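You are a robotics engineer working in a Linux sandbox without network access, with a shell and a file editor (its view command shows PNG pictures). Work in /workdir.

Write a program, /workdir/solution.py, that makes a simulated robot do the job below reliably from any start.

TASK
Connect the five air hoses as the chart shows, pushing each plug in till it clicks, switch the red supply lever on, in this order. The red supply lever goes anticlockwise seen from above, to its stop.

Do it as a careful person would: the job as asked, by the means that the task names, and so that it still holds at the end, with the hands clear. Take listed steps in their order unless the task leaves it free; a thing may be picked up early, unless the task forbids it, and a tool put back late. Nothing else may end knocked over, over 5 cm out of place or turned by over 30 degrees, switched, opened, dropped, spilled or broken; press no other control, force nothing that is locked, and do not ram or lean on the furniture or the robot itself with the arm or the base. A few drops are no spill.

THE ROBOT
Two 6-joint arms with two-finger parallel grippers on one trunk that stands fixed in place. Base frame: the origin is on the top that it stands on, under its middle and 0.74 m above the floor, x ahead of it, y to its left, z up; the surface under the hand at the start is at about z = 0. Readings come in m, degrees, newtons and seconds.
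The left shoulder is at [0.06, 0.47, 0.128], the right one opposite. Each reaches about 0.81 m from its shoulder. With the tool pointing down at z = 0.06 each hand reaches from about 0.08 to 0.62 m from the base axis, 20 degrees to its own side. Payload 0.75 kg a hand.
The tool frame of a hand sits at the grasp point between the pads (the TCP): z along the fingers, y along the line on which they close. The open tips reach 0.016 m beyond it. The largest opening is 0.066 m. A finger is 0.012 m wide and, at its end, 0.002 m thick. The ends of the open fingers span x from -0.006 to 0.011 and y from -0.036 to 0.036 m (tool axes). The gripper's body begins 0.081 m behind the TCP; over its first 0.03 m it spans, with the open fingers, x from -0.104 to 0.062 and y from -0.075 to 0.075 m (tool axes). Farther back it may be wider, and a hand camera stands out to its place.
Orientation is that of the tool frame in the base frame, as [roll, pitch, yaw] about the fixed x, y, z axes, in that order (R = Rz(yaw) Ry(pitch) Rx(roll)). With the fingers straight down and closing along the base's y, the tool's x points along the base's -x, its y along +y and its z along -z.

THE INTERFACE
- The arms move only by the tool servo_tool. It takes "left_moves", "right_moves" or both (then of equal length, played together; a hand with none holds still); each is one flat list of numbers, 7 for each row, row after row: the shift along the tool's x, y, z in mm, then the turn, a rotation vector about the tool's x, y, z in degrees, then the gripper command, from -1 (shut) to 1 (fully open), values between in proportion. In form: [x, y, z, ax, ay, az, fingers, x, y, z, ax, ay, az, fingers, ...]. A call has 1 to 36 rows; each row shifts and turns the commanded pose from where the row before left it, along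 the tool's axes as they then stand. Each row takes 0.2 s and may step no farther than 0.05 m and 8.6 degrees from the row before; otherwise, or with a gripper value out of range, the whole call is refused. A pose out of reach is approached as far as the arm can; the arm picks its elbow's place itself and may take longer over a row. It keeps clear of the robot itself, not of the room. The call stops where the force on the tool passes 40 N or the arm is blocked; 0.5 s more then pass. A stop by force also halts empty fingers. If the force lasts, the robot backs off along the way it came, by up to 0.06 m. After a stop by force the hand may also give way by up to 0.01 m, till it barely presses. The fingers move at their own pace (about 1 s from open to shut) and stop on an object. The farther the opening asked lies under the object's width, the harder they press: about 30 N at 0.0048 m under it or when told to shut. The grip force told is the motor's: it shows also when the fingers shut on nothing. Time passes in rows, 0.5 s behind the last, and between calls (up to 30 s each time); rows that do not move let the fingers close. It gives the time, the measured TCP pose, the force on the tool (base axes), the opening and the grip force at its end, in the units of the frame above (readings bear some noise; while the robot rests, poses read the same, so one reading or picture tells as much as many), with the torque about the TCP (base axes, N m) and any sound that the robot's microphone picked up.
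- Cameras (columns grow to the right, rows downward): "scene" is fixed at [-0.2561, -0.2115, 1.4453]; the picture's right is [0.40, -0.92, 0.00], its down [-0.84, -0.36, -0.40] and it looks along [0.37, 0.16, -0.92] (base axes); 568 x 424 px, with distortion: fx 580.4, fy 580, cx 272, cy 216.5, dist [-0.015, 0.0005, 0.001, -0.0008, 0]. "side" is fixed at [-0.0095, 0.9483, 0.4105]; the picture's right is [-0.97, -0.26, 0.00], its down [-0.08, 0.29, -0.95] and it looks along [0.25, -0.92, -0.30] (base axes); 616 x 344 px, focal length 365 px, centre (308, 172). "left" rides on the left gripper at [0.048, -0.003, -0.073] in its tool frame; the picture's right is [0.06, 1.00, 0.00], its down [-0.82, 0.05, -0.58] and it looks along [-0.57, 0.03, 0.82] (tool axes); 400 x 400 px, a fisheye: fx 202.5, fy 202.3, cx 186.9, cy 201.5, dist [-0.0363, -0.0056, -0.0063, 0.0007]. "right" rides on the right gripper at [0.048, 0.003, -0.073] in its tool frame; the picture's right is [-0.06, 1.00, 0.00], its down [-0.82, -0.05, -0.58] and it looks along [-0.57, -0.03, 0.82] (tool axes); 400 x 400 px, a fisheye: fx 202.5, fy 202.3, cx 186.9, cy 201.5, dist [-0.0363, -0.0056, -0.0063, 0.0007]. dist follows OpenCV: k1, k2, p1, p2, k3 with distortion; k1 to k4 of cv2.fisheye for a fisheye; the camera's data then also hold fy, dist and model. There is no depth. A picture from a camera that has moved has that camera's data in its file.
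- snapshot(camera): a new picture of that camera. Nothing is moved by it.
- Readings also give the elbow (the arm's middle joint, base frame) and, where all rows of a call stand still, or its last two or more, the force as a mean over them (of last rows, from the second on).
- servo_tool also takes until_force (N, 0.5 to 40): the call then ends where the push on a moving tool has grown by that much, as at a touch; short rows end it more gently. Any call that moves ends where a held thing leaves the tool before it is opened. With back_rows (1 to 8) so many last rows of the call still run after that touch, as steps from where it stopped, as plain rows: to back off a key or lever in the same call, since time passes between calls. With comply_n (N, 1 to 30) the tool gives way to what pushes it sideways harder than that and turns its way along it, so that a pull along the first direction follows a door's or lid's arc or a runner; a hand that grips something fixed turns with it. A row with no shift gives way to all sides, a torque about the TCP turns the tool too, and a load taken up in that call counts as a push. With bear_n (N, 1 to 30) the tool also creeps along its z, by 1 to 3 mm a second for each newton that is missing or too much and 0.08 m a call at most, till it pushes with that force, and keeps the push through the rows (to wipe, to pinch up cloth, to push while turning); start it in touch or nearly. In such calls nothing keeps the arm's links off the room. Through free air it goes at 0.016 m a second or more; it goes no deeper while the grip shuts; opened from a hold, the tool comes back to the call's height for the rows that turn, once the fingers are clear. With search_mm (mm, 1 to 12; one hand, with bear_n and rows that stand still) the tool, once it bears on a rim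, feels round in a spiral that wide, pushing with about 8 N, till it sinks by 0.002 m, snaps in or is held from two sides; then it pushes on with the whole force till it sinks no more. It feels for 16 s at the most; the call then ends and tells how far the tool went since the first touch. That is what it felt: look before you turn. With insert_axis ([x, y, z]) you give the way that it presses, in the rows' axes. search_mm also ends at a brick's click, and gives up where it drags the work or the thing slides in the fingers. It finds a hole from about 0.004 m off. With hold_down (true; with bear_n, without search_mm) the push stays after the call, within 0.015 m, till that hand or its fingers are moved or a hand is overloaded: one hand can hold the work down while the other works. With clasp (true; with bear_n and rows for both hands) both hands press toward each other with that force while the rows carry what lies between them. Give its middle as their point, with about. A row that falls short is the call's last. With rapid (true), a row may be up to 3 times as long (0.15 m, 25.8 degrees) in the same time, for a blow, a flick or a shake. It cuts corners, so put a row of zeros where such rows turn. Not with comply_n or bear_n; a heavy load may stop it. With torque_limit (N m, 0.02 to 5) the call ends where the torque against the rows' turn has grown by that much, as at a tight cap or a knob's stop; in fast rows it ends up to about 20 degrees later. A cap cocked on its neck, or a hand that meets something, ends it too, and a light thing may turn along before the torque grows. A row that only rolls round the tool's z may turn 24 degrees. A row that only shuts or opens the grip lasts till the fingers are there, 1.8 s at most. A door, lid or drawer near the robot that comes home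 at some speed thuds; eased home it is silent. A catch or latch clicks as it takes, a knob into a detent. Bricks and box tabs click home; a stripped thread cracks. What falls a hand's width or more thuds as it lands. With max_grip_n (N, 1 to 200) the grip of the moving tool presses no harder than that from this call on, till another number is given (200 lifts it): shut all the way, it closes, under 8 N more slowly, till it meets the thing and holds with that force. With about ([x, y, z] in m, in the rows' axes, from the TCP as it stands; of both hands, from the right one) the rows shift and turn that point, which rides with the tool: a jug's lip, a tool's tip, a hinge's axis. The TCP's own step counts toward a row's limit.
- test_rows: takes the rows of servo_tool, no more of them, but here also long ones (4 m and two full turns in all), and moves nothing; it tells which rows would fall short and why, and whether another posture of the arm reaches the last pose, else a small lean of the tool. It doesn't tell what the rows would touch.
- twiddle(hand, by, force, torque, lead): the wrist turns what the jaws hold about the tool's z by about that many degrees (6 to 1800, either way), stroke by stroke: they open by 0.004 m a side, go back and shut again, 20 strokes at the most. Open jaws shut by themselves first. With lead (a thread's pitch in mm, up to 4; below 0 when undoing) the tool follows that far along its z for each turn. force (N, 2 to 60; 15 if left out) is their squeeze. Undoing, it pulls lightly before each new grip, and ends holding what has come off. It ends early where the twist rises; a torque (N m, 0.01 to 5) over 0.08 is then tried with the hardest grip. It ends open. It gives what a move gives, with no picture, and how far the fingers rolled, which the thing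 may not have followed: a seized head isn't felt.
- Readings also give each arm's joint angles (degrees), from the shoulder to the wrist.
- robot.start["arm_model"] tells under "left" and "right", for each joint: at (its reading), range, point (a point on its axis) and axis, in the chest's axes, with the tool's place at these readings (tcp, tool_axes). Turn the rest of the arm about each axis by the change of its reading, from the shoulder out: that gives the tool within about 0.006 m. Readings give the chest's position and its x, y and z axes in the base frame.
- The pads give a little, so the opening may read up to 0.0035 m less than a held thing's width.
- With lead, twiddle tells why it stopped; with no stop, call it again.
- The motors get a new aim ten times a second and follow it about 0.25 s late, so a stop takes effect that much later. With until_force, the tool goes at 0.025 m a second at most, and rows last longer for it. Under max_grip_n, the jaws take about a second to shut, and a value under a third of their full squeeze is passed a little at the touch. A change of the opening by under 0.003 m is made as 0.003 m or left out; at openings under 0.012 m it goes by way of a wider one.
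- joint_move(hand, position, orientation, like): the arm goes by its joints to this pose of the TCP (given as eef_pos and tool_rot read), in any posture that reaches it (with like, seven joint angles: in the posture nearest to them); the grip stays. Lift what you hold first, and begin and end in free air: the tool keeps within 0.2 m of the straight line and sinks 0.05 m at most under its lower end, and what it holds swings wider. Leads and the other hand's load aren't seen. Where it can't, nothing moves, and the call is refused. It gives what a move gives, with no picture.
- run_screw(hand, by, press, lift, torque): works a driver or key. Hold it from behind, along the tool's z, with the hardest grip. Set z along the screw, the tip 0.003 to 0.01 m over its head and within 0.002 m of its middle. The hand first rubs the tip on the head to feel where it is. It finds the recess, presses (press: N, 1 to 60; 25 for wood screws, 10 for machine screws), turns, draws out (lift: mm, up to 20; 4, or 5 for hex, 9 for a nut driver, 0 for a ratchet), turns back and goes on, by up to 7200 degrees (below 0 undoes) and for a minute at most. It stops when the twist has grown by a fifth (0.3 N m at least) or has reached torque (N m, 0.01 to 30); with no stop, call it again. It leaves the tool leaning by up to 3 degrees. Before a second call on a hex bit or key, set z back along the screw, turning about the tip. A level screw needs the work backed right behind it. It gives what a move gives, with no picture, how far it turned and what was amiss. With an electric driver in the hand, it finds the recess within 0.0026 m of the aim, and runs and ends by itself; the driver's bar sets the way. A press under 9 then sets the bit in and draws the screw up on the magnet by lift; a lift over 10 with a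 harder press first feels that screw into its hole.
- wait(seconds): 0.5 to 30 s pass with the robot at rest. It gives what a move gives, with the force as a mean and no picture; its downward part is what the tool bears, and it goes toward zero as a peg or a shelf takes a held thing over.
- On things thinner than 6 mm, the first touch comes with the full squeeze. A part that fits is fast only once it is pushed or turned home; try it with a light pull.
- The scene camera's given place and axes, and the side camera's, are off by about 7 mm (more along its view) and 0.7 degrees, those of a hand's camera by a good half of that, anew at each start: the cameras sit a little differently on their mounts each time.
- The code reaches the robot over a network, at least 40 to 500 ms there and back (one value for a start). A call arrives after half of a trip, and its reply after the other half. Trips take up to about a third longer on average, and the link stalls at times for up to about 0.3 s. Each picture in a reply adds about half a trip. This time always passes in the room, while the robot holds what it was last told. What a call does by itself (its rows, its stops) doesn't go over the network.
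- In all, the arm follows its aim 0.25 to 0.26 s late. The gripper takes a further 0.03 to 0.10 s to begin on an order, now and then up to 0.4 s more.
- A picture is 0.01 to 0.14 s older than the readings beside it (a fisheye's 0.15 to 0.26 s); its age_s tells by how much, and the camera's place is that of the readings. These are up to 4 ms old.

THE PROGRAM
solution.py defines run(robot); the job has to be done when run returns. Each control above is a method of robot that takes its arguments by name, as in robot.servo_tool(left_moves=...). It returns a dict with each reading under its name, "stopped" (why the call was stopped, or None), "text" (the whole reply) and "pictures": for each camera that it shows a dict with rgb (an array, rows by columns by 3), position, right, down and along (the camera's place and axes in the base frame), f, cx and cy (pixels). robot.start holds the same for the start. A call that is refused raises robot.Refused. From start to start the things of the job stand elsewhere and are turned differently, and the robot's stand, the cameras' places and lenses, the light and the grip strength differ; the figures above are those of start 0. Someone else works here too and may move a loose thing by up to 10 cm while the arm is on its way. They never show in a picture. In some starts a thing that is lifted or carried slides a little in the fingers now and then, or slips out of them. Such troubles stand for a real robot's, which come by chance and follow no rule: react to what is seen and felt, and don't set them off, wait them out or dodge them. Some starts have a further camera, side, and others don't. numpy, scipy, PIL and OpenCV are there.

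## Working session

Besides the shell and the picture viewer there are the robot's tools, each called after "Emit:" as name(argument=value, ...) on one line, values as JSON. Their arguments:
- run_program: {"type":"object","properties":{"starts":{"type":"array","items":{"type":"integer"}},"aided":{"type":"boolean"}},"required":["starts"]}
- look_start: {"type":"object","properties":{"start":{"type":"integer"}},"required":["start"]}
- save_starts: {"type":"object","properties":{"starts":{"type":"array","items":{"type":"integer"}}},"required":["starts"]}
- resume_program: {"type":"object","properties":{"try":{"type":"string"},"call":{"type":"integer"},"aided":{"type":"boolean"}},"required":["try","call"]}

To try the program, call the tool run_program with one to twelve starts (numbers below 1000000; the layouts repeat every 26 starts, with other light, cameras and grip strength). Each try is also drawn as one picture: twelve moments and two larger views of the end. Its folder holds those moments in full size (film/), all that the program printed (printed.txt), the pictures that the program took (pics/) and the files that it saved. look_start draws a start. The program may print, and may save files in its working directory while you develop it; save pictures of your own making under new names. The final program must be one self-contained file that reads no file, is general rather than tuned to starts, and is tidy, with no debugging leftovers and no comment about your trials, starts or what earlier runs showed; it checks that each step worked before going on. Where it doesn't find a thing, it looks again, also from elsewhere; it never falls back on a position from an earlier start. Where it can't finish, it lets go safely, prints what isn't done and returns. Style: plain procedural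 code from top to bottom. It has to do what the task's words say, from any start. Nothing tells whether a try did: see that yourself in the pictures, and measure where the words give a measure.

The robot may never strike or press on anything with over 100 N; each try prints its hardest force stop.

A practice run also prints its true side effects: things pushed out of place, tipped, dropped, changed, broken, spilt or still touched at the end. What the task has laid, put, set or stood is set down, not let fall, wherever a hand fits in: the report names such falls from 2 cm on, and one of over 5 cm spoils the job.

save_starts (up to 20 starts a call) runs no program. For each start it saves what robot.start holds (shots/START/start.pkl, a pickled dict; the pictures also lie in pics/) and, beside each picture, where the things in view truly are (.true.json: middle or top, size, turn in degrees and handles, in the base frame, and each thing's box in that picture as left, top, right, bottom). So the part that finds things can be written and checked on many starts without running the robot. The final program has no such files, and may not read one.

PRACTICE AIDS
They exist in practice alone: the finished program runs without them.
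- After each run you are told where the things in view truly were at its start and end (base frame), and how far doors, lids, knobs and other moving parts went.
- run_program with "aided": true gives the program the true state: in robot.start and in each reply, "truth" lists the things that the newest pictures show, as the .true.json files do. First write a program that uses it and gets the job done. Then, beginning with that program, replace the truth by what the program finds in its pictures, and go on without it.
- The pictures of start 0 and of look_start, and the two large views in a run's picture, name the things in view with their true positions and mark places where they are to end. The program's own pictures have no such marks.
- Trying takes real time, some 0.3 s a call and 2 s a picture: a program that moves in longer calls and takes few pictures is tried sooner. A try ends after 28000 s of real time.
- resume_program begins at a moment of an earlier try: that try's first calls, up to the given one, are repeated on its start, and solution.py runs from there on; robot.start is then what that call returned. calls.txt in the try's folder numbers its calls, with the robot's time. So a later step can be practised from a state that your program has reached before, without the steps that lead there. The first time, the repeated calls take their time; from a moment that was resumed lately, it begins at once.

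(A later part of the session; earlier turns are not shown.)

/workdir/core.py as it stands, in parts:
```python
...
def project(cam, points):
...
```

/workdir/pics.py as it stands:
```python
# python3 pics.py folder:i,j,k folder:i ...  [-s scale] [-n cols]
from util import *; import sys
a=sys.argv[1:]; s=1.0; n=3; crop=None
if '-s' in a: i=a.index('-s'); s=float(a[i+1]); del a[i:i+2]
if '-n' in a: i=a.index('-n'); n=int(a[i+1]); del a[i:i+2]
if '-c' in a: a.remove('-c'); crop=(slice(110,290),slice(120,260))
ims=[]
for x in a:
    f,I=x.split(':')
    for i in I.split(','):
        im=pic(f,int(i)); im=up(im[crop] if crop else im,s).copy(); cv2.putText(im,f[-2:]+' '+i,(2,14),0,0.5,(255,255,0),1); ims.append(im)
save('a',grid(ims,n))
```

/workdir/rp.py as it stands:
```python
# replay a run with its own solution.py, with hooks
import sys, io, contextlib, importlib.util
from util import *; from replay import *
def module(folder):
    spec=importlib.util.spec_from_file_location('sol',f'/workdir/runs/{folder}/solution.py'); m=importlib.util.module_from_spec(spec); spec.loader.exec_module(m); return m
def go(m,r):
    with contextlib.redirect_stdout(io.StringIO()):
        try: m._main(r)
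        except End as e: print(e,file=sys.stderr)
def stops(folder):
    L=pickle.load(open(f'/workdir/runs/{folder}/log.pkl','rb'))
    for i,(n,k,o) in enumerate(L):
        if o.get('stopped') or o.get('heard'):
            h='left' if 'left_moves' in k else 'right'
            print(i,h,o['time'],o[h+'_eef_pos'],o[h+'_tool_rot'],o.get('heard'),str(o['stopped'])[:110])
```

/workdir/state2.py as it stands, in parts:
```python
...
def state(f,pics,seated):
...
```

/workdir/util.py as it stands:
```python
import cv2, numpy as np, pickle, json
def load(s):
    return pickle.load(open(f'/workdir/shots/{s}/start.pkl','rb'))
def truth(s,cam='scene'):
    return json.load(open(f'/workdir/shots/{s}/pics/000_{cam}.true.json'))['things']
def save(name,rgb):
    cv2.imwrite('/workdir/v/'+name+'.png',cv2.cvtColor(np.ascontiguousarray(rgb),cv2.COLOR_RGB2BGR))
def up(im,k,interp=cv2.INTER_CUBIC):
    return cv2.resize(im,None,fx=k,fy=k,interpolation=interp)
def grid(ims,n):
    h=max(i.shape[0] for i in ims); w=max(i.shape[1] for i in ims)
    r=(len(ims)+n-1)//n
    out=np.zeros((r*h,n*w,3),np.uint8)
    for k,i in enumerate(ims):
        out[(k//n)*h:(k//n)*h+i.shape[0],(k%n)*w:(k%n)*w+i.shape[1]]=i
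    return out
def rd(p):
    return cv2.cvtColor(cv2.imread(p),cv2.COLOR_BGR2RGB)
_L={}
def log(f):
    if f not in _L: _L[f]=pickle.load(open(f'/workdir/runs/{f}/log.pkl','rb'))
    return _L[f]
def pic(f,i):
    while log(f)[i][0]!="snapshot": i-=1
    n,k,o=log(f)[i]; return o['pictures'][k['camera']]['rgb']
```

```bash
cd /workdir && cat plan_at.py state2.py; python3 summ.py 027_start144; python3 story.py 027_start144 0 15
```

```text
# python3 plan_at.py folder pic [n]: the planner's best moves in the state of the look that precedes that picture
from core import *; import sys,re,time
from state2 import state
f,at=sys.argv[1],int(sys.argv[2]); n=int(sys.argv[3]) if len(sys.argv)>3 else 6
L=open(f'runs/{f}/dev.txt').read().splitlines(); cur=[]; seated=set(); grp=None
for l in L:
    s=l.strip()
    if s.startswith('[pic'):
        if int(s.split()[1])>at: break
        cur.append(int(s.split()[1]))
    elif s.startswith('look'): grp=cur[-int(s.split()[1]):]; st=sorted(seated); cur=[]
    elif 'clicked into' in s: seated.add(PORT_NAMES.index(s.split('into ')[1]))
    elif 'come out of' in s: seated.discard(PORT_NAMES.index(s.split('out of ')[1]))
job,cams=state(f,grp,st); print(grp,st,[(p.colour,p.place[:2].round(2).tolist(),round(p.yaw)) for p in job.plugs],job.riders)
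begun=list({plug.colour for plug in job.plugs if len(free_ports(job, plug.colour)) == 1})
t=time.time(); M=sorted((m for p in job.plugs for m in moves_for(job,p,begun)),key=lambda m:m.cost); print('%.1f s'%(time.time()-t))
seen=set()
for m in M:
    k=(id(m.plug),m.kind,getattr(m,'port',0))
    if k in seen: continue
    seen.add(k); print('%5.1f'%m.cost,m.kind,m.grasp.arm.hand,m.plug.colour,m.plug.place[:2].round(2),PORT_NAMES[m.port] if m.kind=='seat' else (m.spot.place[:2].round(2),round(m.spot.yaw)) if m.kind=='shift' else (m.grasp.place[:2].round(2),m.pull[:2].round(2)))
    if len(seen)>=n: break
# job state for a run at a look: calibration from the replay, pictures from the log
from rp import *
import core,os
def state(f,pics,seated):
    p=f'states/{f}.pkl'
    if not os.path.exists(p):
        m=module(f); r=Replay(f)
        def hook(job,last):
            pickle.dump({k:v for k,v in vars(job).items() if k not in('robot','reply','views')},open(p,'wb')); raise End('')
        m.look_round=hook; go(m,r)
    job=core.Record(**pickle.load(open(p,'rb'))); L=log(f); job.seated={q:core.Record(colour=core.seated_end(job,q).colour) for q in seated}
    job.sightings,job.litter,cams=[],np.zeros(core.bench_grid(0,core.LITTER_STEP).shape[:2]),[]
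    for i in pics:
        core.take_readings(job,next(L[k][2] for k in range(i,0,-1) if 'left_eef_pos' in L[k][2]))
        job.robot=core.Record(snapshot=lambda camera:L[i][2]); cams.append(core.snapshot(job,job.arms[L[i][1]['camera']])); core.note_plugs(job,cams[-1])
    core.follow_hoses(job,cams); core.note_riders(job); core.note_lines(job)
    job.servers=[[a for a in job.arms.values() if core.seating_lean(job,a,q,10) is not None] for q in range(10)]
    return job,cams
== 027_start144

bla>blu k4 #53 R red .23 .06 86 . 10 .1 11.6 -> .2 -.31 -60
bla>blu red>bla #73 L green .28 .04 -94 . 10 .8 5.5 -> P1 h87(10) P(23,16!)
bla>blu red>bla k7 #127 L green .32 .41 27 . 10 1.4 5.2 -> S1 h141(10) P(23,16!)
bla>blu red>bla k5 #173 L red .21 .03 -89 . 10 .3 10.5 -> .14 .05 64
bla>blu k5 #205 L yellow .16 .29 94 . 10 .0 10.4 -> S2 h219(10) P(23,15!)
bla>blu k5 #249 L yellow .16 .05 -111 . 10 .0 18.9 -> 'TUG' .18 .10 -.01 .07 off[0.-0.0.]0.846737277507782 pinch1.9
bla>blu k5 #273 L yellow .15 .11 -93 . 10 .3 8.3 -> M14 h287(10) P(23,15!)
bla>blu k5 #319 L black .19 -.00 -80 . 10 .0 9.6 -> .14 .13 104
k5 #347 R blue .30 -.09 67 . 10 2.3 8.6 -> .23 .05 85
bla>blu #367 R black .14 .14 103 . 20 .7 7.2 -> M2 h381(20) P(18,16!)
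bla>blu #406 R black .21 -.20 -67 . 10 2.8 9.3 -> CB h420(10) P(23,17!)
#446 R blue .30 -.31 -42 . 20 .7 5.2 -> M1 h460(20) <b> P(23,16!)
bla>blu blu>red #486 L blue .20 .10 41 . 10 1.8 1.8 -> P2 h500(10) P(23,16!)
blu>red #526 R red .18 -.20 -95 . 10 .9 6.9 -> CA h540(10) P(23,16!)
#566 R red .20 .14 105 -12 20 1.7 1.8 -> M4 w16.5/16.5 h580(20) <b> <b> P(23r,18!).......... | lever now 91.5 | All five hoses are connected and the supply is on.
```

View /workdir/v/a.png

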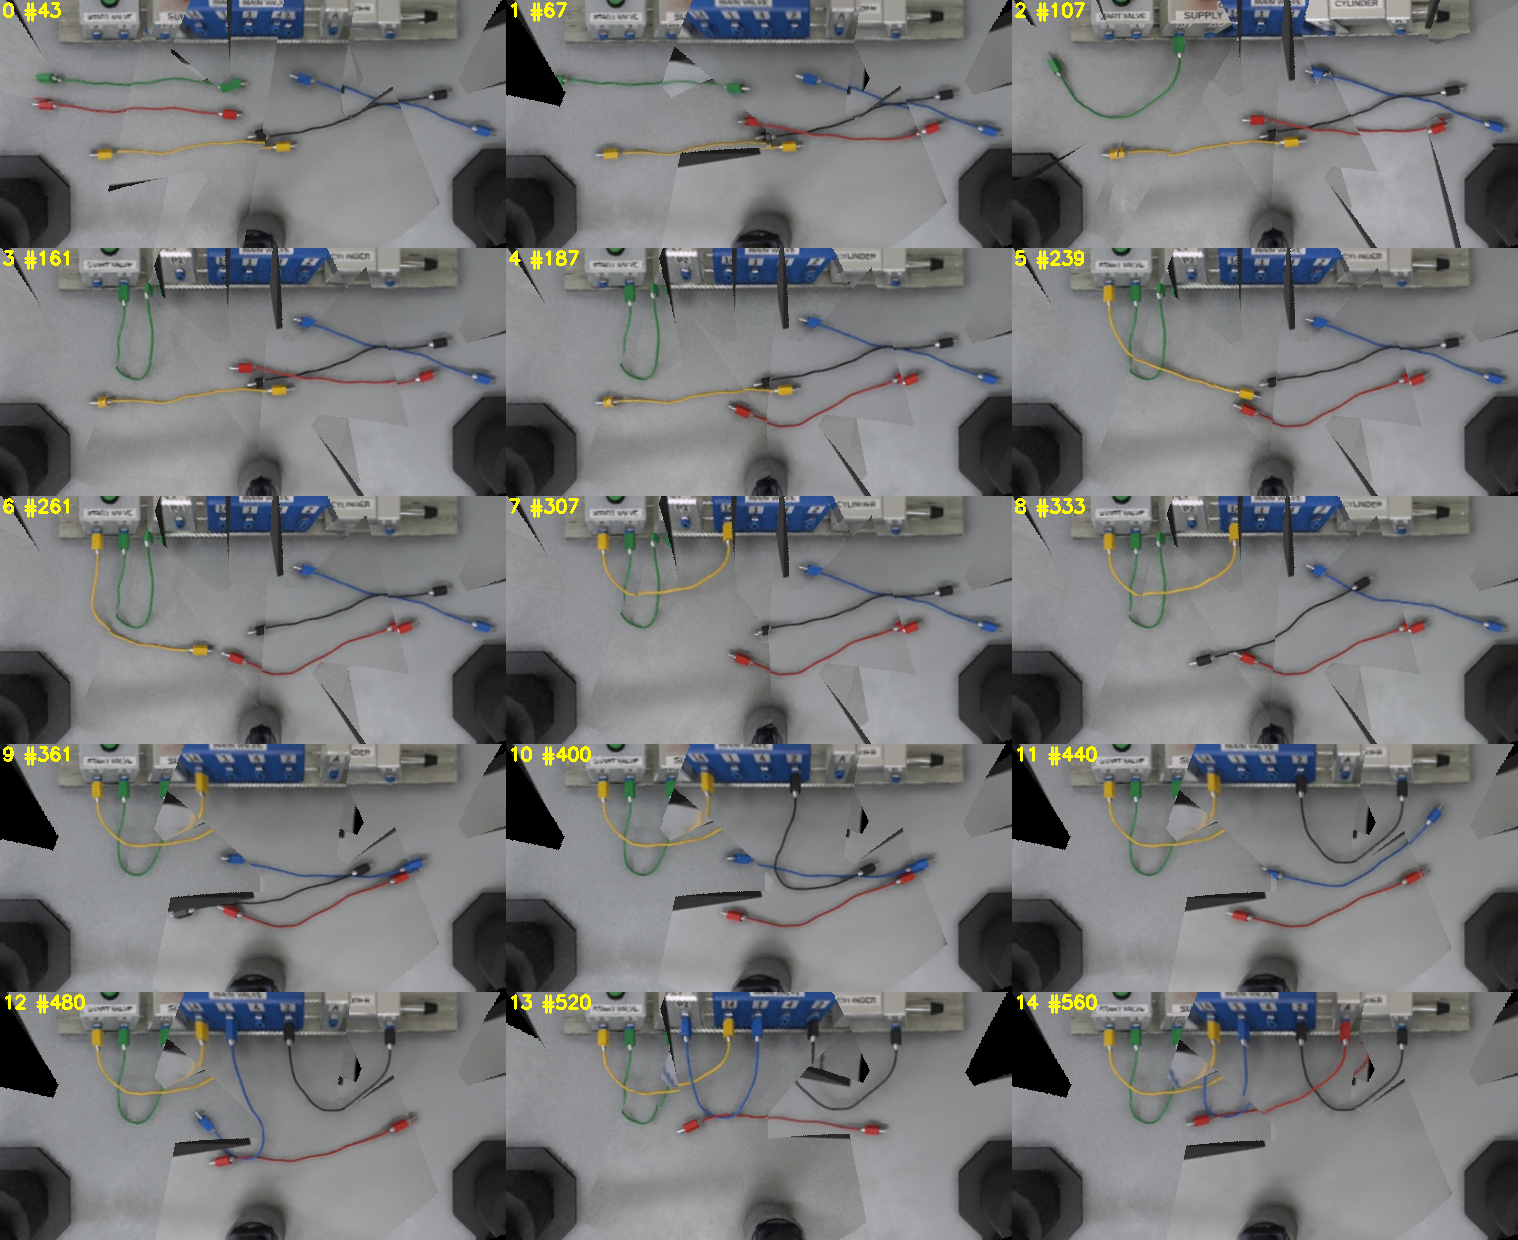

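```bash
cd /workdir && for p in 251 291 371; do python3 plan_at.py 027_start130 $p 8; done; grep -n "pic" runs/027_start144/dev.txt | tail -22 | tr '\n' ' '; python3 pics.py 027_start144:566,573,580 -n 3 -s 1.2
```

```text
[245, 248, 249] [1, 2, 7, 9] [('blue', [0.17, -0.04], -76), ('red', [0.16, -0.19], -66), ('yellow', [0.09, 0.03], -104), ('blue', [0.17, 0.29], 62), ('red', [0.2, 0.14], 70), ('yellow', [0.16, 0.37], 77)] {('red', 'blue')}
5.0 s
  5.8 seat right red [ 0.16 -0.19] CYLINDER A
  6.9 seat right red [0.2  0.14] MAIN 4
  8.0 shift right blue [ 0.17 -0.04] (array([ 0.05, -0.15]), -105)
 10.1 shift left red [0.2  0.14] (array([ 0.26, -0.03]), 59)
 10.4 shift right red [ 0.16 -0.19] (array([ 0.26, -0.31]), -83)
 10.6 seat left blue [ 0.17 -0.04] MAIN 1
 11.8 seat right red [0.2  0.14] CYLINDER A
 11.8 seat left blue [0.17 0.29] SUPPLY P2
[285, 288, 289] [1, 2, 7, 8, 9] [('blue', [0.18, -0.05], -100), ('yellow', [0.09, 0.03], -104), ('blue', [0.17, 0.29], 74), ('red', [0.2, 0.12], 85), ('yellow', [0.16, 0.37], 78)] set()
2.0 s
  4.3 seat right red [0.2  0.12] MAIN 4
  7.0 shift left blue [ 0.18 -0.05] (array([ 0.11, -0.07]), -99)
  7.8 shift right red [0.2  0.12] (array([ 0.03, -0.22]), 211)
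 15.3 shift left blue [0.17 0.29] (array([0.14, 0.21]), 63)
 16.1 tug left blue [ 0.18 -0.05] (array([0.16, 0.15]), array([-0.05,  0.04]))
 23.0 tug left red [0.2  0.12] (array([ 0.21, -0.01]), array([ 0.04, -0.06]))
[365, 368, 369] [1, 2, 3, 6, 7, 8, 9] [('yellow', [0.09, 0.03], -102), ('yellow', [0.16, 0.37], 77), ('blue', [0.19, -0.11], -127)] set()
1.3 s
  2.7 seat left blue [ 0.19 -0.11] MAIN 1
  5.5 shift right blue [ 0.19 -0.11] (array([ 0.13, -0.06]), -89)
 13.1 tug left blue [ 0.19 -0.11] (array([0.24, 0.02]), array([-0.02,  0.11]))
355:   [pic 524 right] 357:   [pic 526 right] 361:   [pic 533 right] 367:   [pic 540 right] 387:   [pic 560 right] 388:   [pic 563 right] 389:   [pic 564 left] 391:   [pic 566 right] 395:   [pic 573 right] 401:   [pic 580 right] 424:   [pic 603 left] 426:   [pic 605 left] 428:   [pic 607 left] 430:   [pic 609 left] 432:   [pic 611 left] 434:   [pic 615 right] 436:   [pic 617 right] 438:   [pic 619 right] 440:   [pic 621 right] 442:   [pic 623 right] 444:   [pic 627 left] 457:   [pic 644 left] 
```

View /workdir/v/a.png

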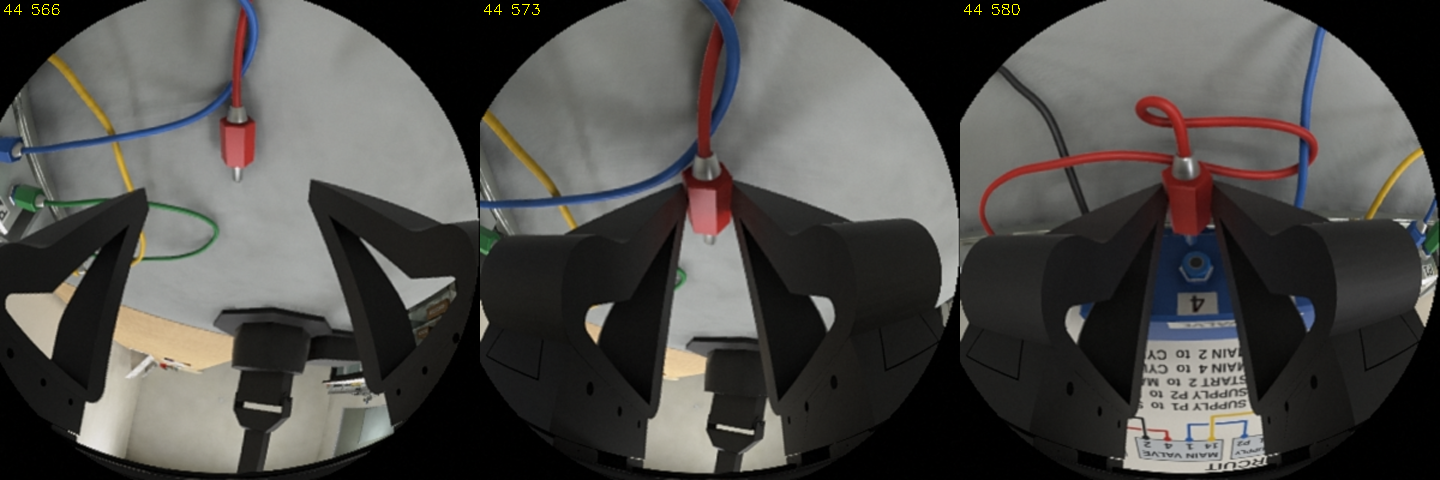

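```bash
cd /workdir && cat src/20_vision.py
```

```text
# ---------------------------------------------------------------- seeing

def balanced(rgb):
    """The picture divided by the colour of the grey bench, which fills most of it."""
    pixels = rgb[::3, ::3].reshape(-1, 3).astype(np.float32)
    top = pixels.max(1)
    grey = pixels[(top - pixels.min(1) < 0.22 * top) & (top > 0.55 * np.percentile(top, 88))]
    return rgb.astype(np.float32) / np.median(grey if len(grey) else pixels + 1, 0)


def colour_maps(image, reach):
    """For each hose colour, how much of every pixel has it. Black is told from what lies within reach px."""
    hue, saturation, value = cv2.split(cv2.cvtColor(cv2.GaussianBlur(image, (0, 0), 0.5), cv2.COLOR_RGB2HSV))
    strength = saturation * value / (value + 0.1)
    maps = {name: np.clip((strength / full - 0.15) / 0.7, 0, 1) * (np.abs(wrapped(hue - tint)) < 24)
            * np.clip((value - 0.25) / 0.15, 0, 1) for name, (tint, full) in TINTS.items()}
    size = 2 * int(reach) + 1
    around = cv2.morphologyEx(cv2.GaussianBlur(np.minimum(value, 1.1), (0, 0), 1.5), cv2.MORPH_CLOSE,
                              cv2.getStructuringElement(cv2.MORPH_ELLIPSE, (size, size)))
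    maps['black'] = (np.clip((0.68 - value / np.sqrt(np.maximum(around, 0.05))) / 0.26, 0, 1) * (around > 0.45)
                     * np.clip((0.4 - strength) / 0.12, 0, 1))
    return maps


def peaks(score, least, apart):
    """Places of the local maxima of a map, the highest first."""
    found, score = [], score.copy()
    while len(found) < 12:
        _, top, _, (column, row) = cv2.minMaxLoc(score)
        if top < least:
            break
        found.append((row, column))
        cv2.circle(score, (column, row), int(apart), -1.0, -1)
    return found


def plane_grid(origin, first, second, first_span, second_span, step):
    a, b = np.meshgrid(np.arange(*first_span, step), np.arange(*second_span, step), indexing='ij')
    return origin + a[..., None] * np.asarray(first) + b[..., None] * np.asarray(second)


def bench_grid(height, step):
    return plane_grid([*BENCH_CORNER, height], [1, 0, 0], [0, 1, 0], (0, 0.8), (0, 1.4), step)


def find_main_valve(cam):
    """A rough rail pose (x, y, heading) from the big blue block, or None."""
    low, high = np.array(MAIN_VALVE)
    grid = bench_grid(high[2] - 0.012, 0.002)
    blue = (sample(cam, colour_maps(cam['image'], 3)['blue'], grid) > 0.5).astype(np.uint8)
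    blue = cv2.morphologyEx(cv2.morphologyEx(blue, cv2.MORPH_OPEN, np.ones((5, 5))), cv2.MORPH_CLOSE, np.ones((9, 9)))
    count, labels, stats, _ = cv2.connectedComponentsWithStats(blue)
    if count < 2:
        return None
    points = grid[labels == 1 + stats[1:, 4].argmax()][:, :2]
    middle, sides, angle = cv2.minAreaRect(points.astype(np.float32))
    yaw = (angle + (90 if sides[0] > sides[1] else 0) + 90) % 180 - 90
    if not 0.85 < max(sides) / (high[1] - low[1]) < 1.35 or not 0.04 < min(sides) < 0.13:
        return None
    return np.r_[middle - (attitude(yaw) @ (low + high) / 2)[:2], yaw]


def read_chart(cam, rail):
    """Which two ports each colour joins on the chart, or None where the picture does not tell.

    The chart draws the ports as a row of dots, spaced like those on the rail, with a wire hanging from each.
    """
    step, axes = 0.00125, attitude(rail[2], 0, CHART_SLOPE)
    foot = from_rail(rail, [CHART_FOOT_X, 0, 0])
    grid = plane_grid(foot, -axes[:, 0], -axes[:, 1], (-0.38, -0.04), (-0.2, 0.6), step)
    sheet = sample(cam, cam['image'], grid)
    paper = cv2.blur(cv2.morphologyEx(cv2.blur(sheet, (3, 3)), cv2.MORPH_CLOSE, np.ones((15, 15))), (15, 15))
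    inks = colour_maps(sheet / (paper + 0.01), 7)
    upright = np.tile(np.float32([-1.5] + [0] * 5 + [1] * 3 + [0] * 5 + [-1.5]), (11, 1)) / 33
    wires = np.array([cv2.dilate(cv2.filter2D(inks[colour], -1, upright), np.ones((3, 3))) for colour in COLOURS])
    wires[-1] = np.minimum(wires[-1], 0.4) - wires[:-1].max(0)
    any_wire, fits = np.sqrt(np.clip(wires.max(0), 0, 1)), []
    for scale, slant in product(np.arange(0.5, 0.72, 0.008), np.arange(-0.12, 0.121, 0.02)):
        dots = np.round(np.outer(PORT_Y[0] - np.array(PORT_Y), [slant, 1]) * scale / step).astype(int) + [40, 0]
        score = sum(any_wire[row:row + len(grid) - 80, column:column + 310] for row, column in dots)
        fits.append((score.max(), dots + np.unravel_index(score.argmax(), score.shape)))
    rows, columns = max(fits, key=lambda fit: fit[0])[1].T
    seen = wires[:, rows, columns]
    wiring = {colour: tuple(np.flatnonzero(seen.argmax(0) == i).tolist()) for i, colour in enumerate(COLOURS)}
    read_chart.note = (seen.max(0).min(), np.sort(seen, 0)[-2].max(), rows[0], columns[0], columns[-1] - columns[0], rows[-1] - rows[0])  #dev
    return wiring if seen.max(0).min() > 0.08 and all(len(ports) == 2 for ports in wiring.values()) else None


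def find_bores(cam, rail, around, sideways, upright):
    """Dark bores in blue collars on the ports' plane near a point: (place, pixel, score), best first."""
    step, edge = 0.0004, 16
    spans = [(-half - edge * step, half + (edge + 0.5) * step) for half in (upright, sideways)]
    grid = plane_grid(around, [0, 0, 1], heading(rail[2] + 90), *spans, step)
    face = sample(cam, cam['image'], grid)
    radius = (np.hypot(*np.mgrid[-edge:edge + 1, -edge:edge + 1]) * step).astype(np.float32)
    pattern, within = np.clip((radius - 0.0023) / 0.0014, 0, 1), (radius < 0.006).astype(np.float32)
    blueness = face[..., 2] - face[..., 0]
    score = sum(np.nan_to_num(cv2.matchTemplate(layer, pattern, cv2.TM_CCOEFF_NORMED, mask=within), 0, 0, 0, 0)
                for layer in (blueness, face[..., 2])) / 2
    collar = cv2.matchTemplate(blueness, pattern * within / (pattern * within).sum(), cv2.TM_CCORR)
    score = (score * (collar > 0.15)).astype(np.float32)
    found = []
    for row, column in peaks(score, 0.58, 0.012 / step):
        window = np.s_[max(row - 3, 0):row + 4, max(column - 3, 0):column + 4]
        weight = np.maximum(score[window] - 0.85 * score[row, column], 0)[..., None]
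        place = (grid[edge:-edge, edge:-edge][window] * weight).sum((0, 1)) / weight.sum()
        found.append((place, project(cam, place), score[row, column]))
    return found


def learn_fingers(arm, cams):
    """The open fingers are what stays dark in all pictures; their corners locate the camera."""
    light = np.percentile([cv2.GaussianBlur(cam['image'].max(2), (0, 0), 0.6) for cam in cams], 85, axis=0)
    light = light.astype(np.float32)
    arm.fingers = cv2.dilate((light < 0.6).astype(np.uint8), np.ones((5, 5))) > 0
    on_tool = placed_camera(arm, cams[0], np.zeros(3), np.eye(3), np.zeros(12))
    arm.corner_pixels = []
    for side, (u, v) in zip((-1, 1), project(on_tool, FINGER_CORNERS).astype(int)):
        patch = cv2.resize(light[v - 28:v + 28, u - 28:u + 28], None, fx=4, fy=4)
        dark = patch < (np.percentile(patch, 4) + np.percentile(patch, 70)) / 2
        labels = cv2.connectedComponents(cv2.morphologyEx(dark.astype(np.uint8), cv2.MORPH_OPEN, np.ones((3, 3))))[1]
        rows, columns = np.nonzero(labels == 1 + np.bincount(labels[-1], minlength=2)[1:].argmax())
        corner = (rows + 0.8 * side * columns).argmin()
        arm.corner_pixels.append((np.array([columns[corner], rows[corner]]) + 0.5) / 4 - 0.5 + [u - 28, v - 28])


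def free_view(job, cam):
    """Which pixels can show the open bench: not the fingers, the rail, seated plugs or the robot."""
    hidden = job.arms[cam['hand']].fingers.astype(np.uint8)
    hidden[:4] = hidden[:, :4] = hidden[:, -4:] = 1
    solids = [from_rail(job.rail, corners(((low[0], y, low[2]), (high[0], min(y + 0.05, high[1]), high[2]))))
              for low, high in RAIL_BOXES for y in np.arange(low[1], high[1], 0.05)]
    seated_plug = corners(((-0.032, -0.012, -0.01), (0, 0.012, 0.01))) @ attitude(job.rail[2]).T
    solids += [port_place(job.rail, port) + seated_plug for port in job.seated]
    for (x, y), radius, top in robot_posts(job):
        solids.append(np.vstack([ring(z, radius)[:, [1, 2, 0]] for z in (0, top)]) + [x, y, 0])
    for solid in solids:
        if (unit(solid - cam['position']) @ cam['along']).min() > 0.1:
            cv2.fillConvexPoly(hidden, np.round(outline(cam, solid)).astype(np.int32), 1)
    return (hidden == 0).astype(np.float32)


def robot_posts(job):
    """The robot's own feet as upright cylinders: (middle, radius, top)."""
    posts = [((0.0, 0.0), 0.040, 0.035), ((0.0, 0.0), 0.028, 0.09), ((-0.015, 0.0), 0.02, 0.3)]
    for arm in job.arms.values():
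        posts += [(arm.shoulder[:2], 0.100, 0.012), (arm.shoulder[:2], 0.065, 0.16),
                  (arm.shoulder[:2] - [0.08, 0], 0.065, 0.09)]
    return posts


def plug_edges(cam, place, axes):
    """Points on the edges of a plug that the camera sees, their normals in the picture, and which edge has which."""
    eye = (cam['position'] - place) @ axes
    rear, front = ring(-BODY_HALF, BODY_RADIUS, 6), ring(BODY_HALF, BODY_RADIUS, 6)
    facing = ring(0, 1, 6, 30) @ eye > 0.866 * BODY_RADIUS
    lines = [(rear[i], front[i]) for i in range(6) if facing[i] or facing[i - 1]]
    lines += [(front[i], front[(i + 1) % 6]) for i in range(6) if facing[i]]
    lines += [(rear[i], rear[(i + 1) % 6]) for i in range(6) if facing[i] or eye[0] < -BODY_HALF]
    on_body = len(lines)

    def rim(x, radius, angle):
        return ring(x, radius, 1, bearing(eye[1:]) + angle)[0]

    lines += [(rim(-BODY_HALF, 0.0045, a), rim(COLLAR_END, 0.004, a)) for a in (-95, 95)]
    lines += [(rim(-BODY_HALF, 0.0045, a), rim(-BODY_HALF, 0.0045, a + 45)) for a in (-45, 0)]
    lines += [(rim(COLLAR_END, 0.0027, -40), rim(COLLAR_END, 0.0027, 40))]
    on_collar = len(lines)
    lines += [(rim(BODY_HALF, STEM_RADIUS, a), rim(STEM_TIP - 0.001, STEM_RADIUS, a)) for a in (-90, 90)]
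    lines += [(rim(STEM_TIP, 0.0026, -35), rim(STEM_TIP, 0.0026, 35))]
    counts = [int(np.linalg.norm(b - a) / 0.0015) + 2 for a, b in lines]
    points = np.vstack([a + (b - a) * np.linspace(0.12, 0.88, count)[:, None] for (a, b), count in zip(lines, counts)])
    ways, edge = np.repeat([unit(b - a) for a, b in lines], counts, 0), np.repeat(range(len(lines)), counts)
    pixels = project(cam, place + points @ axes.T)
    collar = np.vstack([ring(-BODY_HALF, COLLAR_RADIUS), ring(COLLAR_END, COLLAR_RADIUS), ring(-0.03, 0.002)])
    clear_of_collar, clear_of_body = (outside(outline(cam, place + solid @ axes.T), pixels) > 1.5
                                      for solid in (collar, np.vstack([rear, front])))
    shown = np.where(edge < on_body, clear_of_collar, (edge < on_collar) | clear_of_body)
    if 'free' in cam:
        shown &= sample(cam, cam['free'], place + points[None] @ axes.T)[0] > 0.5
    along = unit(project(cam, place + (points + 0.001 * ways) @ axes.T) - pixels)
    return points[shown], along[shown, ::-1] * [1, -1], (edge[shown] == np.unique(edge[shown])[:, None]) * 1.0


def edge_score(image, pixels, normals, members, reach):
    """How well edges of the picture run through these pixels, for each set of them."""
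    first, second = (cv2.remap(image, (pixels + side * reach * normals).astype(np.float32), None, cv2.INTER_LINEAR)
                     for side in (-1, 1))
    counts = members.sum(1)
    contrast = np.linalg.norm(members @ (first - second), axis=-1) / counts
    return np.sqrt(contrast + 0.02) @ np.sqrt(counts) / np.sqrt(counts).sum()


def fit_plug(cam, pose_of, trials, shifts, steps, penalty):
    """Fit a plug's edges to a picture: (score, numbers). The first three numbers are the plug's place.

    Every trial is tried at all shifts; the best few are then refined by multiples of steps.
    """
    def edges_at(numbers):
        points, normals, members = plug_edges(cam, *pose_of(numbers))

        def score(trial, moved, reach):
            place, axes = pose_of(trial)
            pixels = project(cam, place + points @ axes.T + moved[:, None])
            return edge_score(cam['soft'], pixels, normals, members, reach) - penalty(trial)

        return score if len(points) > 20 else lambda trial, moved, reach: np.zeros(len(moved))

    starts, fits = [], []
    for trial in trials:
        scores = edges_at(trial)(trial, shifts, 1.5)
        starts.append((scores.max(), np.r_[trial[:3] + shifts[scores.argmax()], trial[3:]]))
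    for _, start in sorted(starts, key=lambda pair: -pair[0])[:3]:
        score, count = edges_at(start), len(steps)
        simplex = np.vstack([np.zeros(count), np.eye(count)])
        options = dict(initial_simplex=simplex, xatol=0.1, fatol=2e-4, maxfev=70 * count)
        result = minimize(lambda by: -score(start + by @ steps, np.zeros((1, 3)), 1.0)[0], simplex[0],
                          method='Nelder-Mead', options=options)
        fits.append((-result.fun, start + result.x @ steps))
    return max(fits, key=lambda pair: pair[0])


def arcs(lengths, bends):
    """Points on arcs that leave the origin along x: a row for each bend (radians a metre)."""
    half = np.outer(bends, lengths) / 2
    return (lengths * np.sinc(half / np.pi))[..., None] * np.stack([np.cos(half), np.sin(half), 0 * half], -1)


def hose_evidence(cam, seen, place, yaw):
    """How clearly a hose leaves a lying plug backward, straight or bent."""
    local = arcs(np.arange(0.005, 0.035, 0.002), np.arange(-30.0, 30.1, 2.5)) - [COLLAR_END, 0, 0.002]
    return max(sample(cam, seen, place + (local + [0, side, 0]) @ attitude(yaw + 180).T).mean(1).max()
               for side in (-0.002, 0, 0.002))


def trace_hose(cam, plug):
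    """Follow the hose back from a plug, also under others: records of length, place, heading and what covers it."""
    bends, sides = 20 * np.sinh(np.linspace(-2.4, 2.4, 39)), np.arange(-0.002, 0.0021, 0.001)
    lengths = np.arange(0.002, 0.031, 0.002)
    ahead = arcs(lengths, bends) + np.outer(sides, [0, 1, 0])[:, None, None]
    counted = np.abs(np.outer(bends, lengths)) < 1.6
    straying = np.abs(bends) / 600 + (bends / 220) ** 2 + np.abs(sides)[:, None] * 20
    place, yaw, trace = plug.place + COLLAR_END * heading(plug.yaw), plug.yaw + 180, []
    own = cam['maps'][plug.colour]
    seen = np.maximum(own, 0.45 * cam['things'])
    for length in np.arange(0.01, HOSE_LENGTH - 0.015, 0.01):
        hanging = (plug.place[2] - LYING_Z) * np.cos(min(length / HANGING_LENGTH, 1) * np.pi / 2) ** 2
        points = np.r_[place[:2], 0.005 + hanging] + ahead @ attitude(yaw).T
        cover = np.array([sample(cam, seen, layer).mean(1, where=counted) for layer in points])
        side, bend = np.unravel_index((cover - straying).argmax(), cover.shape)
        if cover[side, bend] < 0.3 or sample(cam, own, points[side, bend, None]).mean() < 0.06:
            break
        stretch = points[side, bend, None, :5]
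        place, yaw = stretch[0, -1], yaw + np.degrees(bends[bend] * 0.01)
        under = [colour for colour in COLOURS
                 if (sample(cam, cam['maps'][colour], stretch) - sample(cam, own, stretch)).max() > 0.45]
        trace.append(Record(colour=plug.colour, length=length, place=place, yaw=yaw + 180, cam=cam, under=under))
    return trace


def note_colours(job, cam):
    """Add to a hand camera's picture, taken with open fingers, where the open bench shows each colour."""
    cam['free'] = free_view(job, cam)
    maps = colour_maps(cam['image'], 0.024 * cam['f'] / cam['position'][2])
    cam['maps'] = {colour: seen * cam['free'] for colour, seen in maps.items()}
    cam['things'] = np.minimum(sum(cam['maps'].values()), 1)


def hose_offset(job, cam, point):
    """How far a hose lies to the side of where this point of it was taken to be; None where it is not seen."""
    note_colours(job, cam)
    offsets = np.outer(np.arange(-0.025, 0.0251, 0.001), heading(point.yaw + 90))
    stretch = point.place + np.outer(np.arange(-0.006, 0.0061, 0.001), heading(point.yaw))
    seen = sample(cam, cam['maps'][point.colour], stretch + offsets[:, None])
    cover = np.convolve(seen.mean(1), np.ones(5) / 5, 'same')
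    best = (cover - 8 * np.linalg.norm(offsets, axis=1)).argmax()
    hose_offset.note = cover[best]  #dev
    return offsets[best] if cover[best] > 0.25 else None


def find_plugs(job, cam, colours=COLOURS):
    """The plugs that lie on the bench in a hand camera's picture, taken with open fingers."""
    note_colours(job, cam)
    step, height = 0.0015, cam['position'][2]
    span = (-min(1.4 * height, 0.5), min(1.4 * height, 0.5))
    grid = plane_grid([*cam['position'][:2], LYING_Z], [1, 0, 0], [0, 1, 0], span, span, step)
    on_bench = (to_rail(job.rail, grid)[..., 0] < 0.04) & (np.abs(grid[..., 1]) < 0.62) & (grid[..., 0] > -0.085)
    disc = cv2.getStructuringElement(cv2.MORPH_ELLIPSE, (11, 11)).astype(np.float32)
    plugs, every = [], sample(cam, cam['things'], grid)
    for colour in colours:
        seen = cam['maps'][colour]
        plan = (sample(cam, seen, grid) * on_bench).astype(np.float32)
        plan = np.maximum(plan, np.minimum(cv2.dilate(plan, disc[2:-2, 2:-2]), 0.5 * every))
        for spot in peaks(cv2.filter2D(plan, -1, disc / disc.sum()), 0.55, 0.02 / step):
            plug = examine_plug(cam, seen, colour, grid[spot])
            if plug and all(np.linalg.norm(plug.place - other.place) > 0.012 for other in plugs):
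                plug.clutter, plug.hose = clutter_round(cam, plug), trace_hose(cam, plug)
                plug.overhung = stem_overhung(cam, plug)
                plugs.append(plug)
    return plugs


def darker_than_bench(cam, place, yaw):
    """How many times lighter it is just outside a plug's outline than in it, nearly all round. Shadows fade instead."""
    body = np.vstack([ring(x, BODY_RADIUS, 6) for x in (-BODY_HALF, BODY_HALF)])
    border = outline(cam, place + body @ attitude(yaw).T)
    reach = max(1.5, 0.0015 * pixels_per_metre(cam, place))
    pixels = np.round(border.mean(0)).astype(int) + np.mgrid[-40:41, -40:41].reshape(2, -1).T
    pixels = pixels[((pixels >= 0) & (pixels < cam['free'].shape[::-1])).all(1)]
    gap, value = outside(border, pixels), cam['image'][pixels[:, 1], pixels[:, 0]].max(1)
    halo = (gap > reach) & (gap < 2 * reach)
    return np.percentile(value[halo], 25) / (np.percentile(value[gap < 0], 40) + 0.01)


def examine_plug(cam, seen, colour, spot):
    """The plug at a blob of its colour, or None where the blob is something else."""
    box = plane_grid(np.zeros(3), [1, 0, 0], [0, 1, 0], (-0.011, 0.0115), (-0.007, 0.0075), 0.002)
    yaws = sorted(range(0, 360, 10), key=lambda yaw: -sample(cam, seen, spot + box @ attitude(yaw).T).mean()
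                  - 0.3 * hose_evidence(cam, seen, spot, yaw))
    shifts = plane_grid(np.zeros(3), [1, 0, 0], [0, 1, 0], (-0.0078, 0.008), (-0.0078, 0.008), 0.0013).reshape(-1, 3)
    score, numbers = fit_plug(cam, lambda n: (n[:3], attitude(n[3])), [np.r_[spot, yaw] for yaw in yaws[:10]],
                              shifts, np.diag([0.0007, 0.0007, 0, 4.0])[[0, 1, 3]], lambda n: 0)
    place, yaw = numbers[:3], numbers[3]
    behind, before = hose_evidence(cam, seen, place, yaw), hose_evidence(cam, seen, place, yaw + 180)
    body = place + box @ attitude(yaw).T
    visible, filled = sample(cam, cam['free'], place + 1.3 * (body - place)).mean(), sample(cam, seen, body).mean()
    covered = sample(cam, cam['things'], body).mean() - filled
    if score < 0.33 or visible < 0.6 or filled < 0.25 or filled + 0.5 * covered < 0.5:
        return None
    if colour == 'black' and (filled < 0.7 or darker_than_bench(cam, place, yaw) < 1.28):
        return None
    doubt = max(0.3 - abs(behind - before), 0) * 2.5 + max(0.85 - visible, 0) * 2 + max(0.6 - filled, 0) * 2
    return Record(colour=colour, place=place, yaw=wrapped(yaw + (180 if before > behind + 0.2 else 0)), doubt=doubt,
                  dark=2, score=score, filled=filled, behind=behind, before=before,  #dev
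                  pixel=project(cam, place), sharpness=pixels_per_metre(cam, place) * filled * visible ** 2,
                  plain=visible > 0.95 and filled > 0.8 and behind > before + 0.3, close=None, hidden=False)


NEAR_PLUG = plane_grid(np.zeros(3), [1, 0, 0], [0, 1, 0], (-0.03, 0.0305), (-0.04, 0.0405), 0.001)


def clutter_round(cam, plug):
    """What lies on NEAR_PLUG besides the plug itself: hoses count 1, other plugs 5."""
    x, y = NEAR_PLUG[..., 0], NEAR_PLUG[..., 1]
    grid = plug.place + NEAR_PLUG @ attitude(plug.yaw).T
    own = (np.abs(y) < BODY_RADIUS + 0.003) & (x < BODY_HALF + 0.004) | (np.abs(y) < 0.005)
    foreign = sample(cam, cam['things'] - cam['maps'][plug.colour], grid)
    clutter = np.where(own, foreign, sample(cam, cam['things'], grid - [0, 0, 0.004]))
    solid = cv2.morphologyEx((clutter > 0.5).astype(np.uint8), cv2.MORPH_OPEN, np.ones((8, 8)))
    return clutter + 4 * solid


def stem_overhung(cam, plug):
    """Whether another hose lies or hangs where the rising stem could scoop it up."""
    ahead = plane_grid(plug.place, heading(plug.yaw), heading(plug.yaw + 90), (0.0, 0.055), (-0.003, 0.0035), 0.001)
    return sample(cam, cam['things'] - cam['maps'][plug.colour], ahead).mean(1).max() > 0.5


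def finger_points(opening, side):
    """Points on one finger's hull, in the tool frame."""
    return np.array([[0.0025 + front * min(0.0065 + 0.31 * up, 0.024),
                      side * (opening / 2 + outer * min(0.002 + 0.36 * up, 0.017)), FINGER_TIP_Z - up]
                     for up in (0, 0.008, 0.016, 0.026, 0.038, 0.05, 0.075) for front in (-1, 1) for outer in (0, 1)])


def held_axes(numbers):
    """A held plug's axes in the tool frame. Its numbers: place, yaw, the tool's pitch that levels it, roll."""
    return (attitude(numbers[3], 0, -numbers[4]).T * [-1, 1, -1]).T @ attitude(0, numbers[5])


def see_held_plug(arm, cam, held):
    """Bring the plug's pose in the fingers up to date. Tells whether it is there, stem first.

    The picture shows the stem's tip well, but the plug's angles only roughly: small changes of these are ignored.
    A camera whose fits have often been poor is a blurry one, and less is asked of it.
    """
    on_tool, last = placed_camera(arm, cam, np.zeros(3), np.eye(3), arm.errors), held.numbers
    sight = unit(last[:3] - on_tool['position'])
    ways = np.eye(6)
    ways[0, :3], ways[2, :3] = np.cross([0, 1, 0], sight), sight
    shifts = np.array(list(product(np.arange(-12, 12.1, 0.8), (-1, -0.5, 0, 0.5, 1), (-3, 0, 3)))) @ ways[:3, :3] / 1000
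    trials = [np.r_[last[0], 0, last[2], 0, last[4] + change, roll] for change in range(-18, 19, 6)
              for roll in ((0, -12, 12) if arm.width > 0.0157 else (30, -18, 18))]

    def surprise(n):
        return (((n[4] - last[4]) / 10) ** 2 + ((n[2] - last[2]) / 0.004) ** 2) / 100

    score, numbers = fit_plug(on_tool, lambda n: (n[:3], held_axes(n)), trials, shifts,
                              np.diag([0.0005, 0.0003, 0.0015, 1.0, 3.0, 5.0]) @ ways, surprise)
    place, axes = numbers[:3], held_axes(np.r_[numbers[:5], 0])
    body = plane_grid(np.zeros(3), [1, 0, 0], [0, 1, 0], (-0.002, 0.008), (-0.004, 0.0045), 0.002)
    hose = plane_grid(np.zeros(3), [0, 1, 0], [1, 0, 0], (-0.002, 0.0025), (-0.0275, -0.024), 0.001)
    on_body, on_hose = (has_colour(sample(on_tool, cam['image'], place + grid @ axes.T), held.colour, glint).mean()
                        for grid, glint in ((body, 0.95), (hose, 0.5)))
    held.note = 'score %.2f body %.2f hose %.2f' % (score, on_body, on_hose)  #dev
    if score < 0.365 - 0.012 * min(arm.doubts, 3) or on_body < 0.3 or on_hose < 0.2 and not held.stem_first:
        arm.doubts += 1
        return False
    held.stem_first = True
    tip = numbers[:3] + STEM_TIP * axes[:, 0]
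    numbers[3:5] -= np.clip(numbers[3:5] - [0, last[4]], *UNSURE_ANGLES)
    held.numbers = np.r_[tip - STEM_TIP * held_axes(numbers)[:, 0], numbers[3:]]
    return True


def standing_out(job, cam, port):
    """How far the plug in this port stands out beyond its seat, or None where no such plug is there."""
    colour, axes = job.seated[port].colour, attitude(job.rail[2])
    seat = port_place(job.rail, port) + (PORT_DEPTH - STEM_TIP) * axes[:, 0]
    shifts = plane_grid(np.zeros(3), axes[:, 0], axes[:, 1], (-0.013, 0.0031), (-0.004, 0.0041), 0.0008).reshape(-1, 3)
    steps = np.diag([0.0005, 0.0005, 0, 2.0, 6.0])[[0, 1, 3, 4]]
    score, numbers = fit_plug(cam, lambda n: (n[:3], attitude(n[3], n[4])),
                              [np.r_[seat, job.rail[2], roll] for roll in range(0, 60, 12)], shifts, steps, lambda n: 0)
    body = plane_grid(np.zeros(3), [1, 0, 0], [0, 1, 0], (-0.007, 0.0075), (-0.004, 0.0045), 0.002)
    filled = has_colour(sample(cam, cam['image'], numbers[:3] + body @ axes.T), colour, 0.7).mean()
    standing_out.note = 'score %.2f filled %.2f side %.1f' % (score, filled, 1000 * (numbers[:3] - seat) @ axes[:, 1])  #dev
    return (seat - numbers[:3]) @ axes[:, 0] if score > 0.3 and filled > 0.4 else None


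def has_colour(pixels, colour, glint):
    """Which pixels have this colour. Black may glint up to that share of the bench's lightness."""
    hue, saturation, value = cv2.split(cv2.cvtColor(pixels, cv2.COLOR_RGB2HSV))
    if colour == 'black':
        return (value < glint) & (saturation * value < 0.13)
    return (np.abs(wrapped(hue - TINTS[colour][0])) < 24) & (saturation > 0.2)


def tip_in_tool(held):
    return held.numbers[:3] + STEM_TIP * held_axes(held.numbers)[:, 0]


def stem_tip(held):
    place, axes = tool_pose(held.arm)
    return place + axes @ tip_in_tool(held)
```

```bash
cd /workdir && cat > t80.py <<'EOF'
from core import *; from util import *; from state2 import state
import sys
f=sys.argv[1]; pics=eval(sys.argv[2]); seated=eval(sys.argv[3])
job,cams=state(f,pics,seated)
ims=[]
for cam in cams:
    im=up(cam['rgb'],1.3).copy()
    for p in job.sightings:
        if p.hose and p.hose[0].cam is cam:
            for q in p.hose:
                u=project(cam,q.place)*1.3
                cv2.circle(im,tuple(int(v) for v in u),2 if q.under else 1,(255,0,255) if q.under else (255,255,255),-1)
            print(cams.index(cam) if 0 else [c is cam for c in cams].index(True),p.colour,p.place[:2].round(2),len(p.hose),[(round(q.length,2),q.under) for q in p.hose if q.under])
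    ims.append(im)
print(job.riders)
save('a',grid(ims,3))
EOF
python3 t80.py 027_start130 "[285,288,289,291]" "[1,2,7,8,9]"
```

```text
1 blue [ 0.18 -0.05] 2 []
2 blue [ 0.18 -0.05] 27 []
2 yellow [0.09 0.03] 29 []
2 blue [0.17 0.29] 20 []
2 blue [ 0.18 -0.05] 27 []
2 yellow [0.08 0.03] 29 []
2 yellow [0.16 0.37] 29 []
2 red [0.2  0.12] 2 []
3 red [0.2  0.12] 15 [(np.float64(0.04), ['blue'])]
{('red', 'blue')}
```

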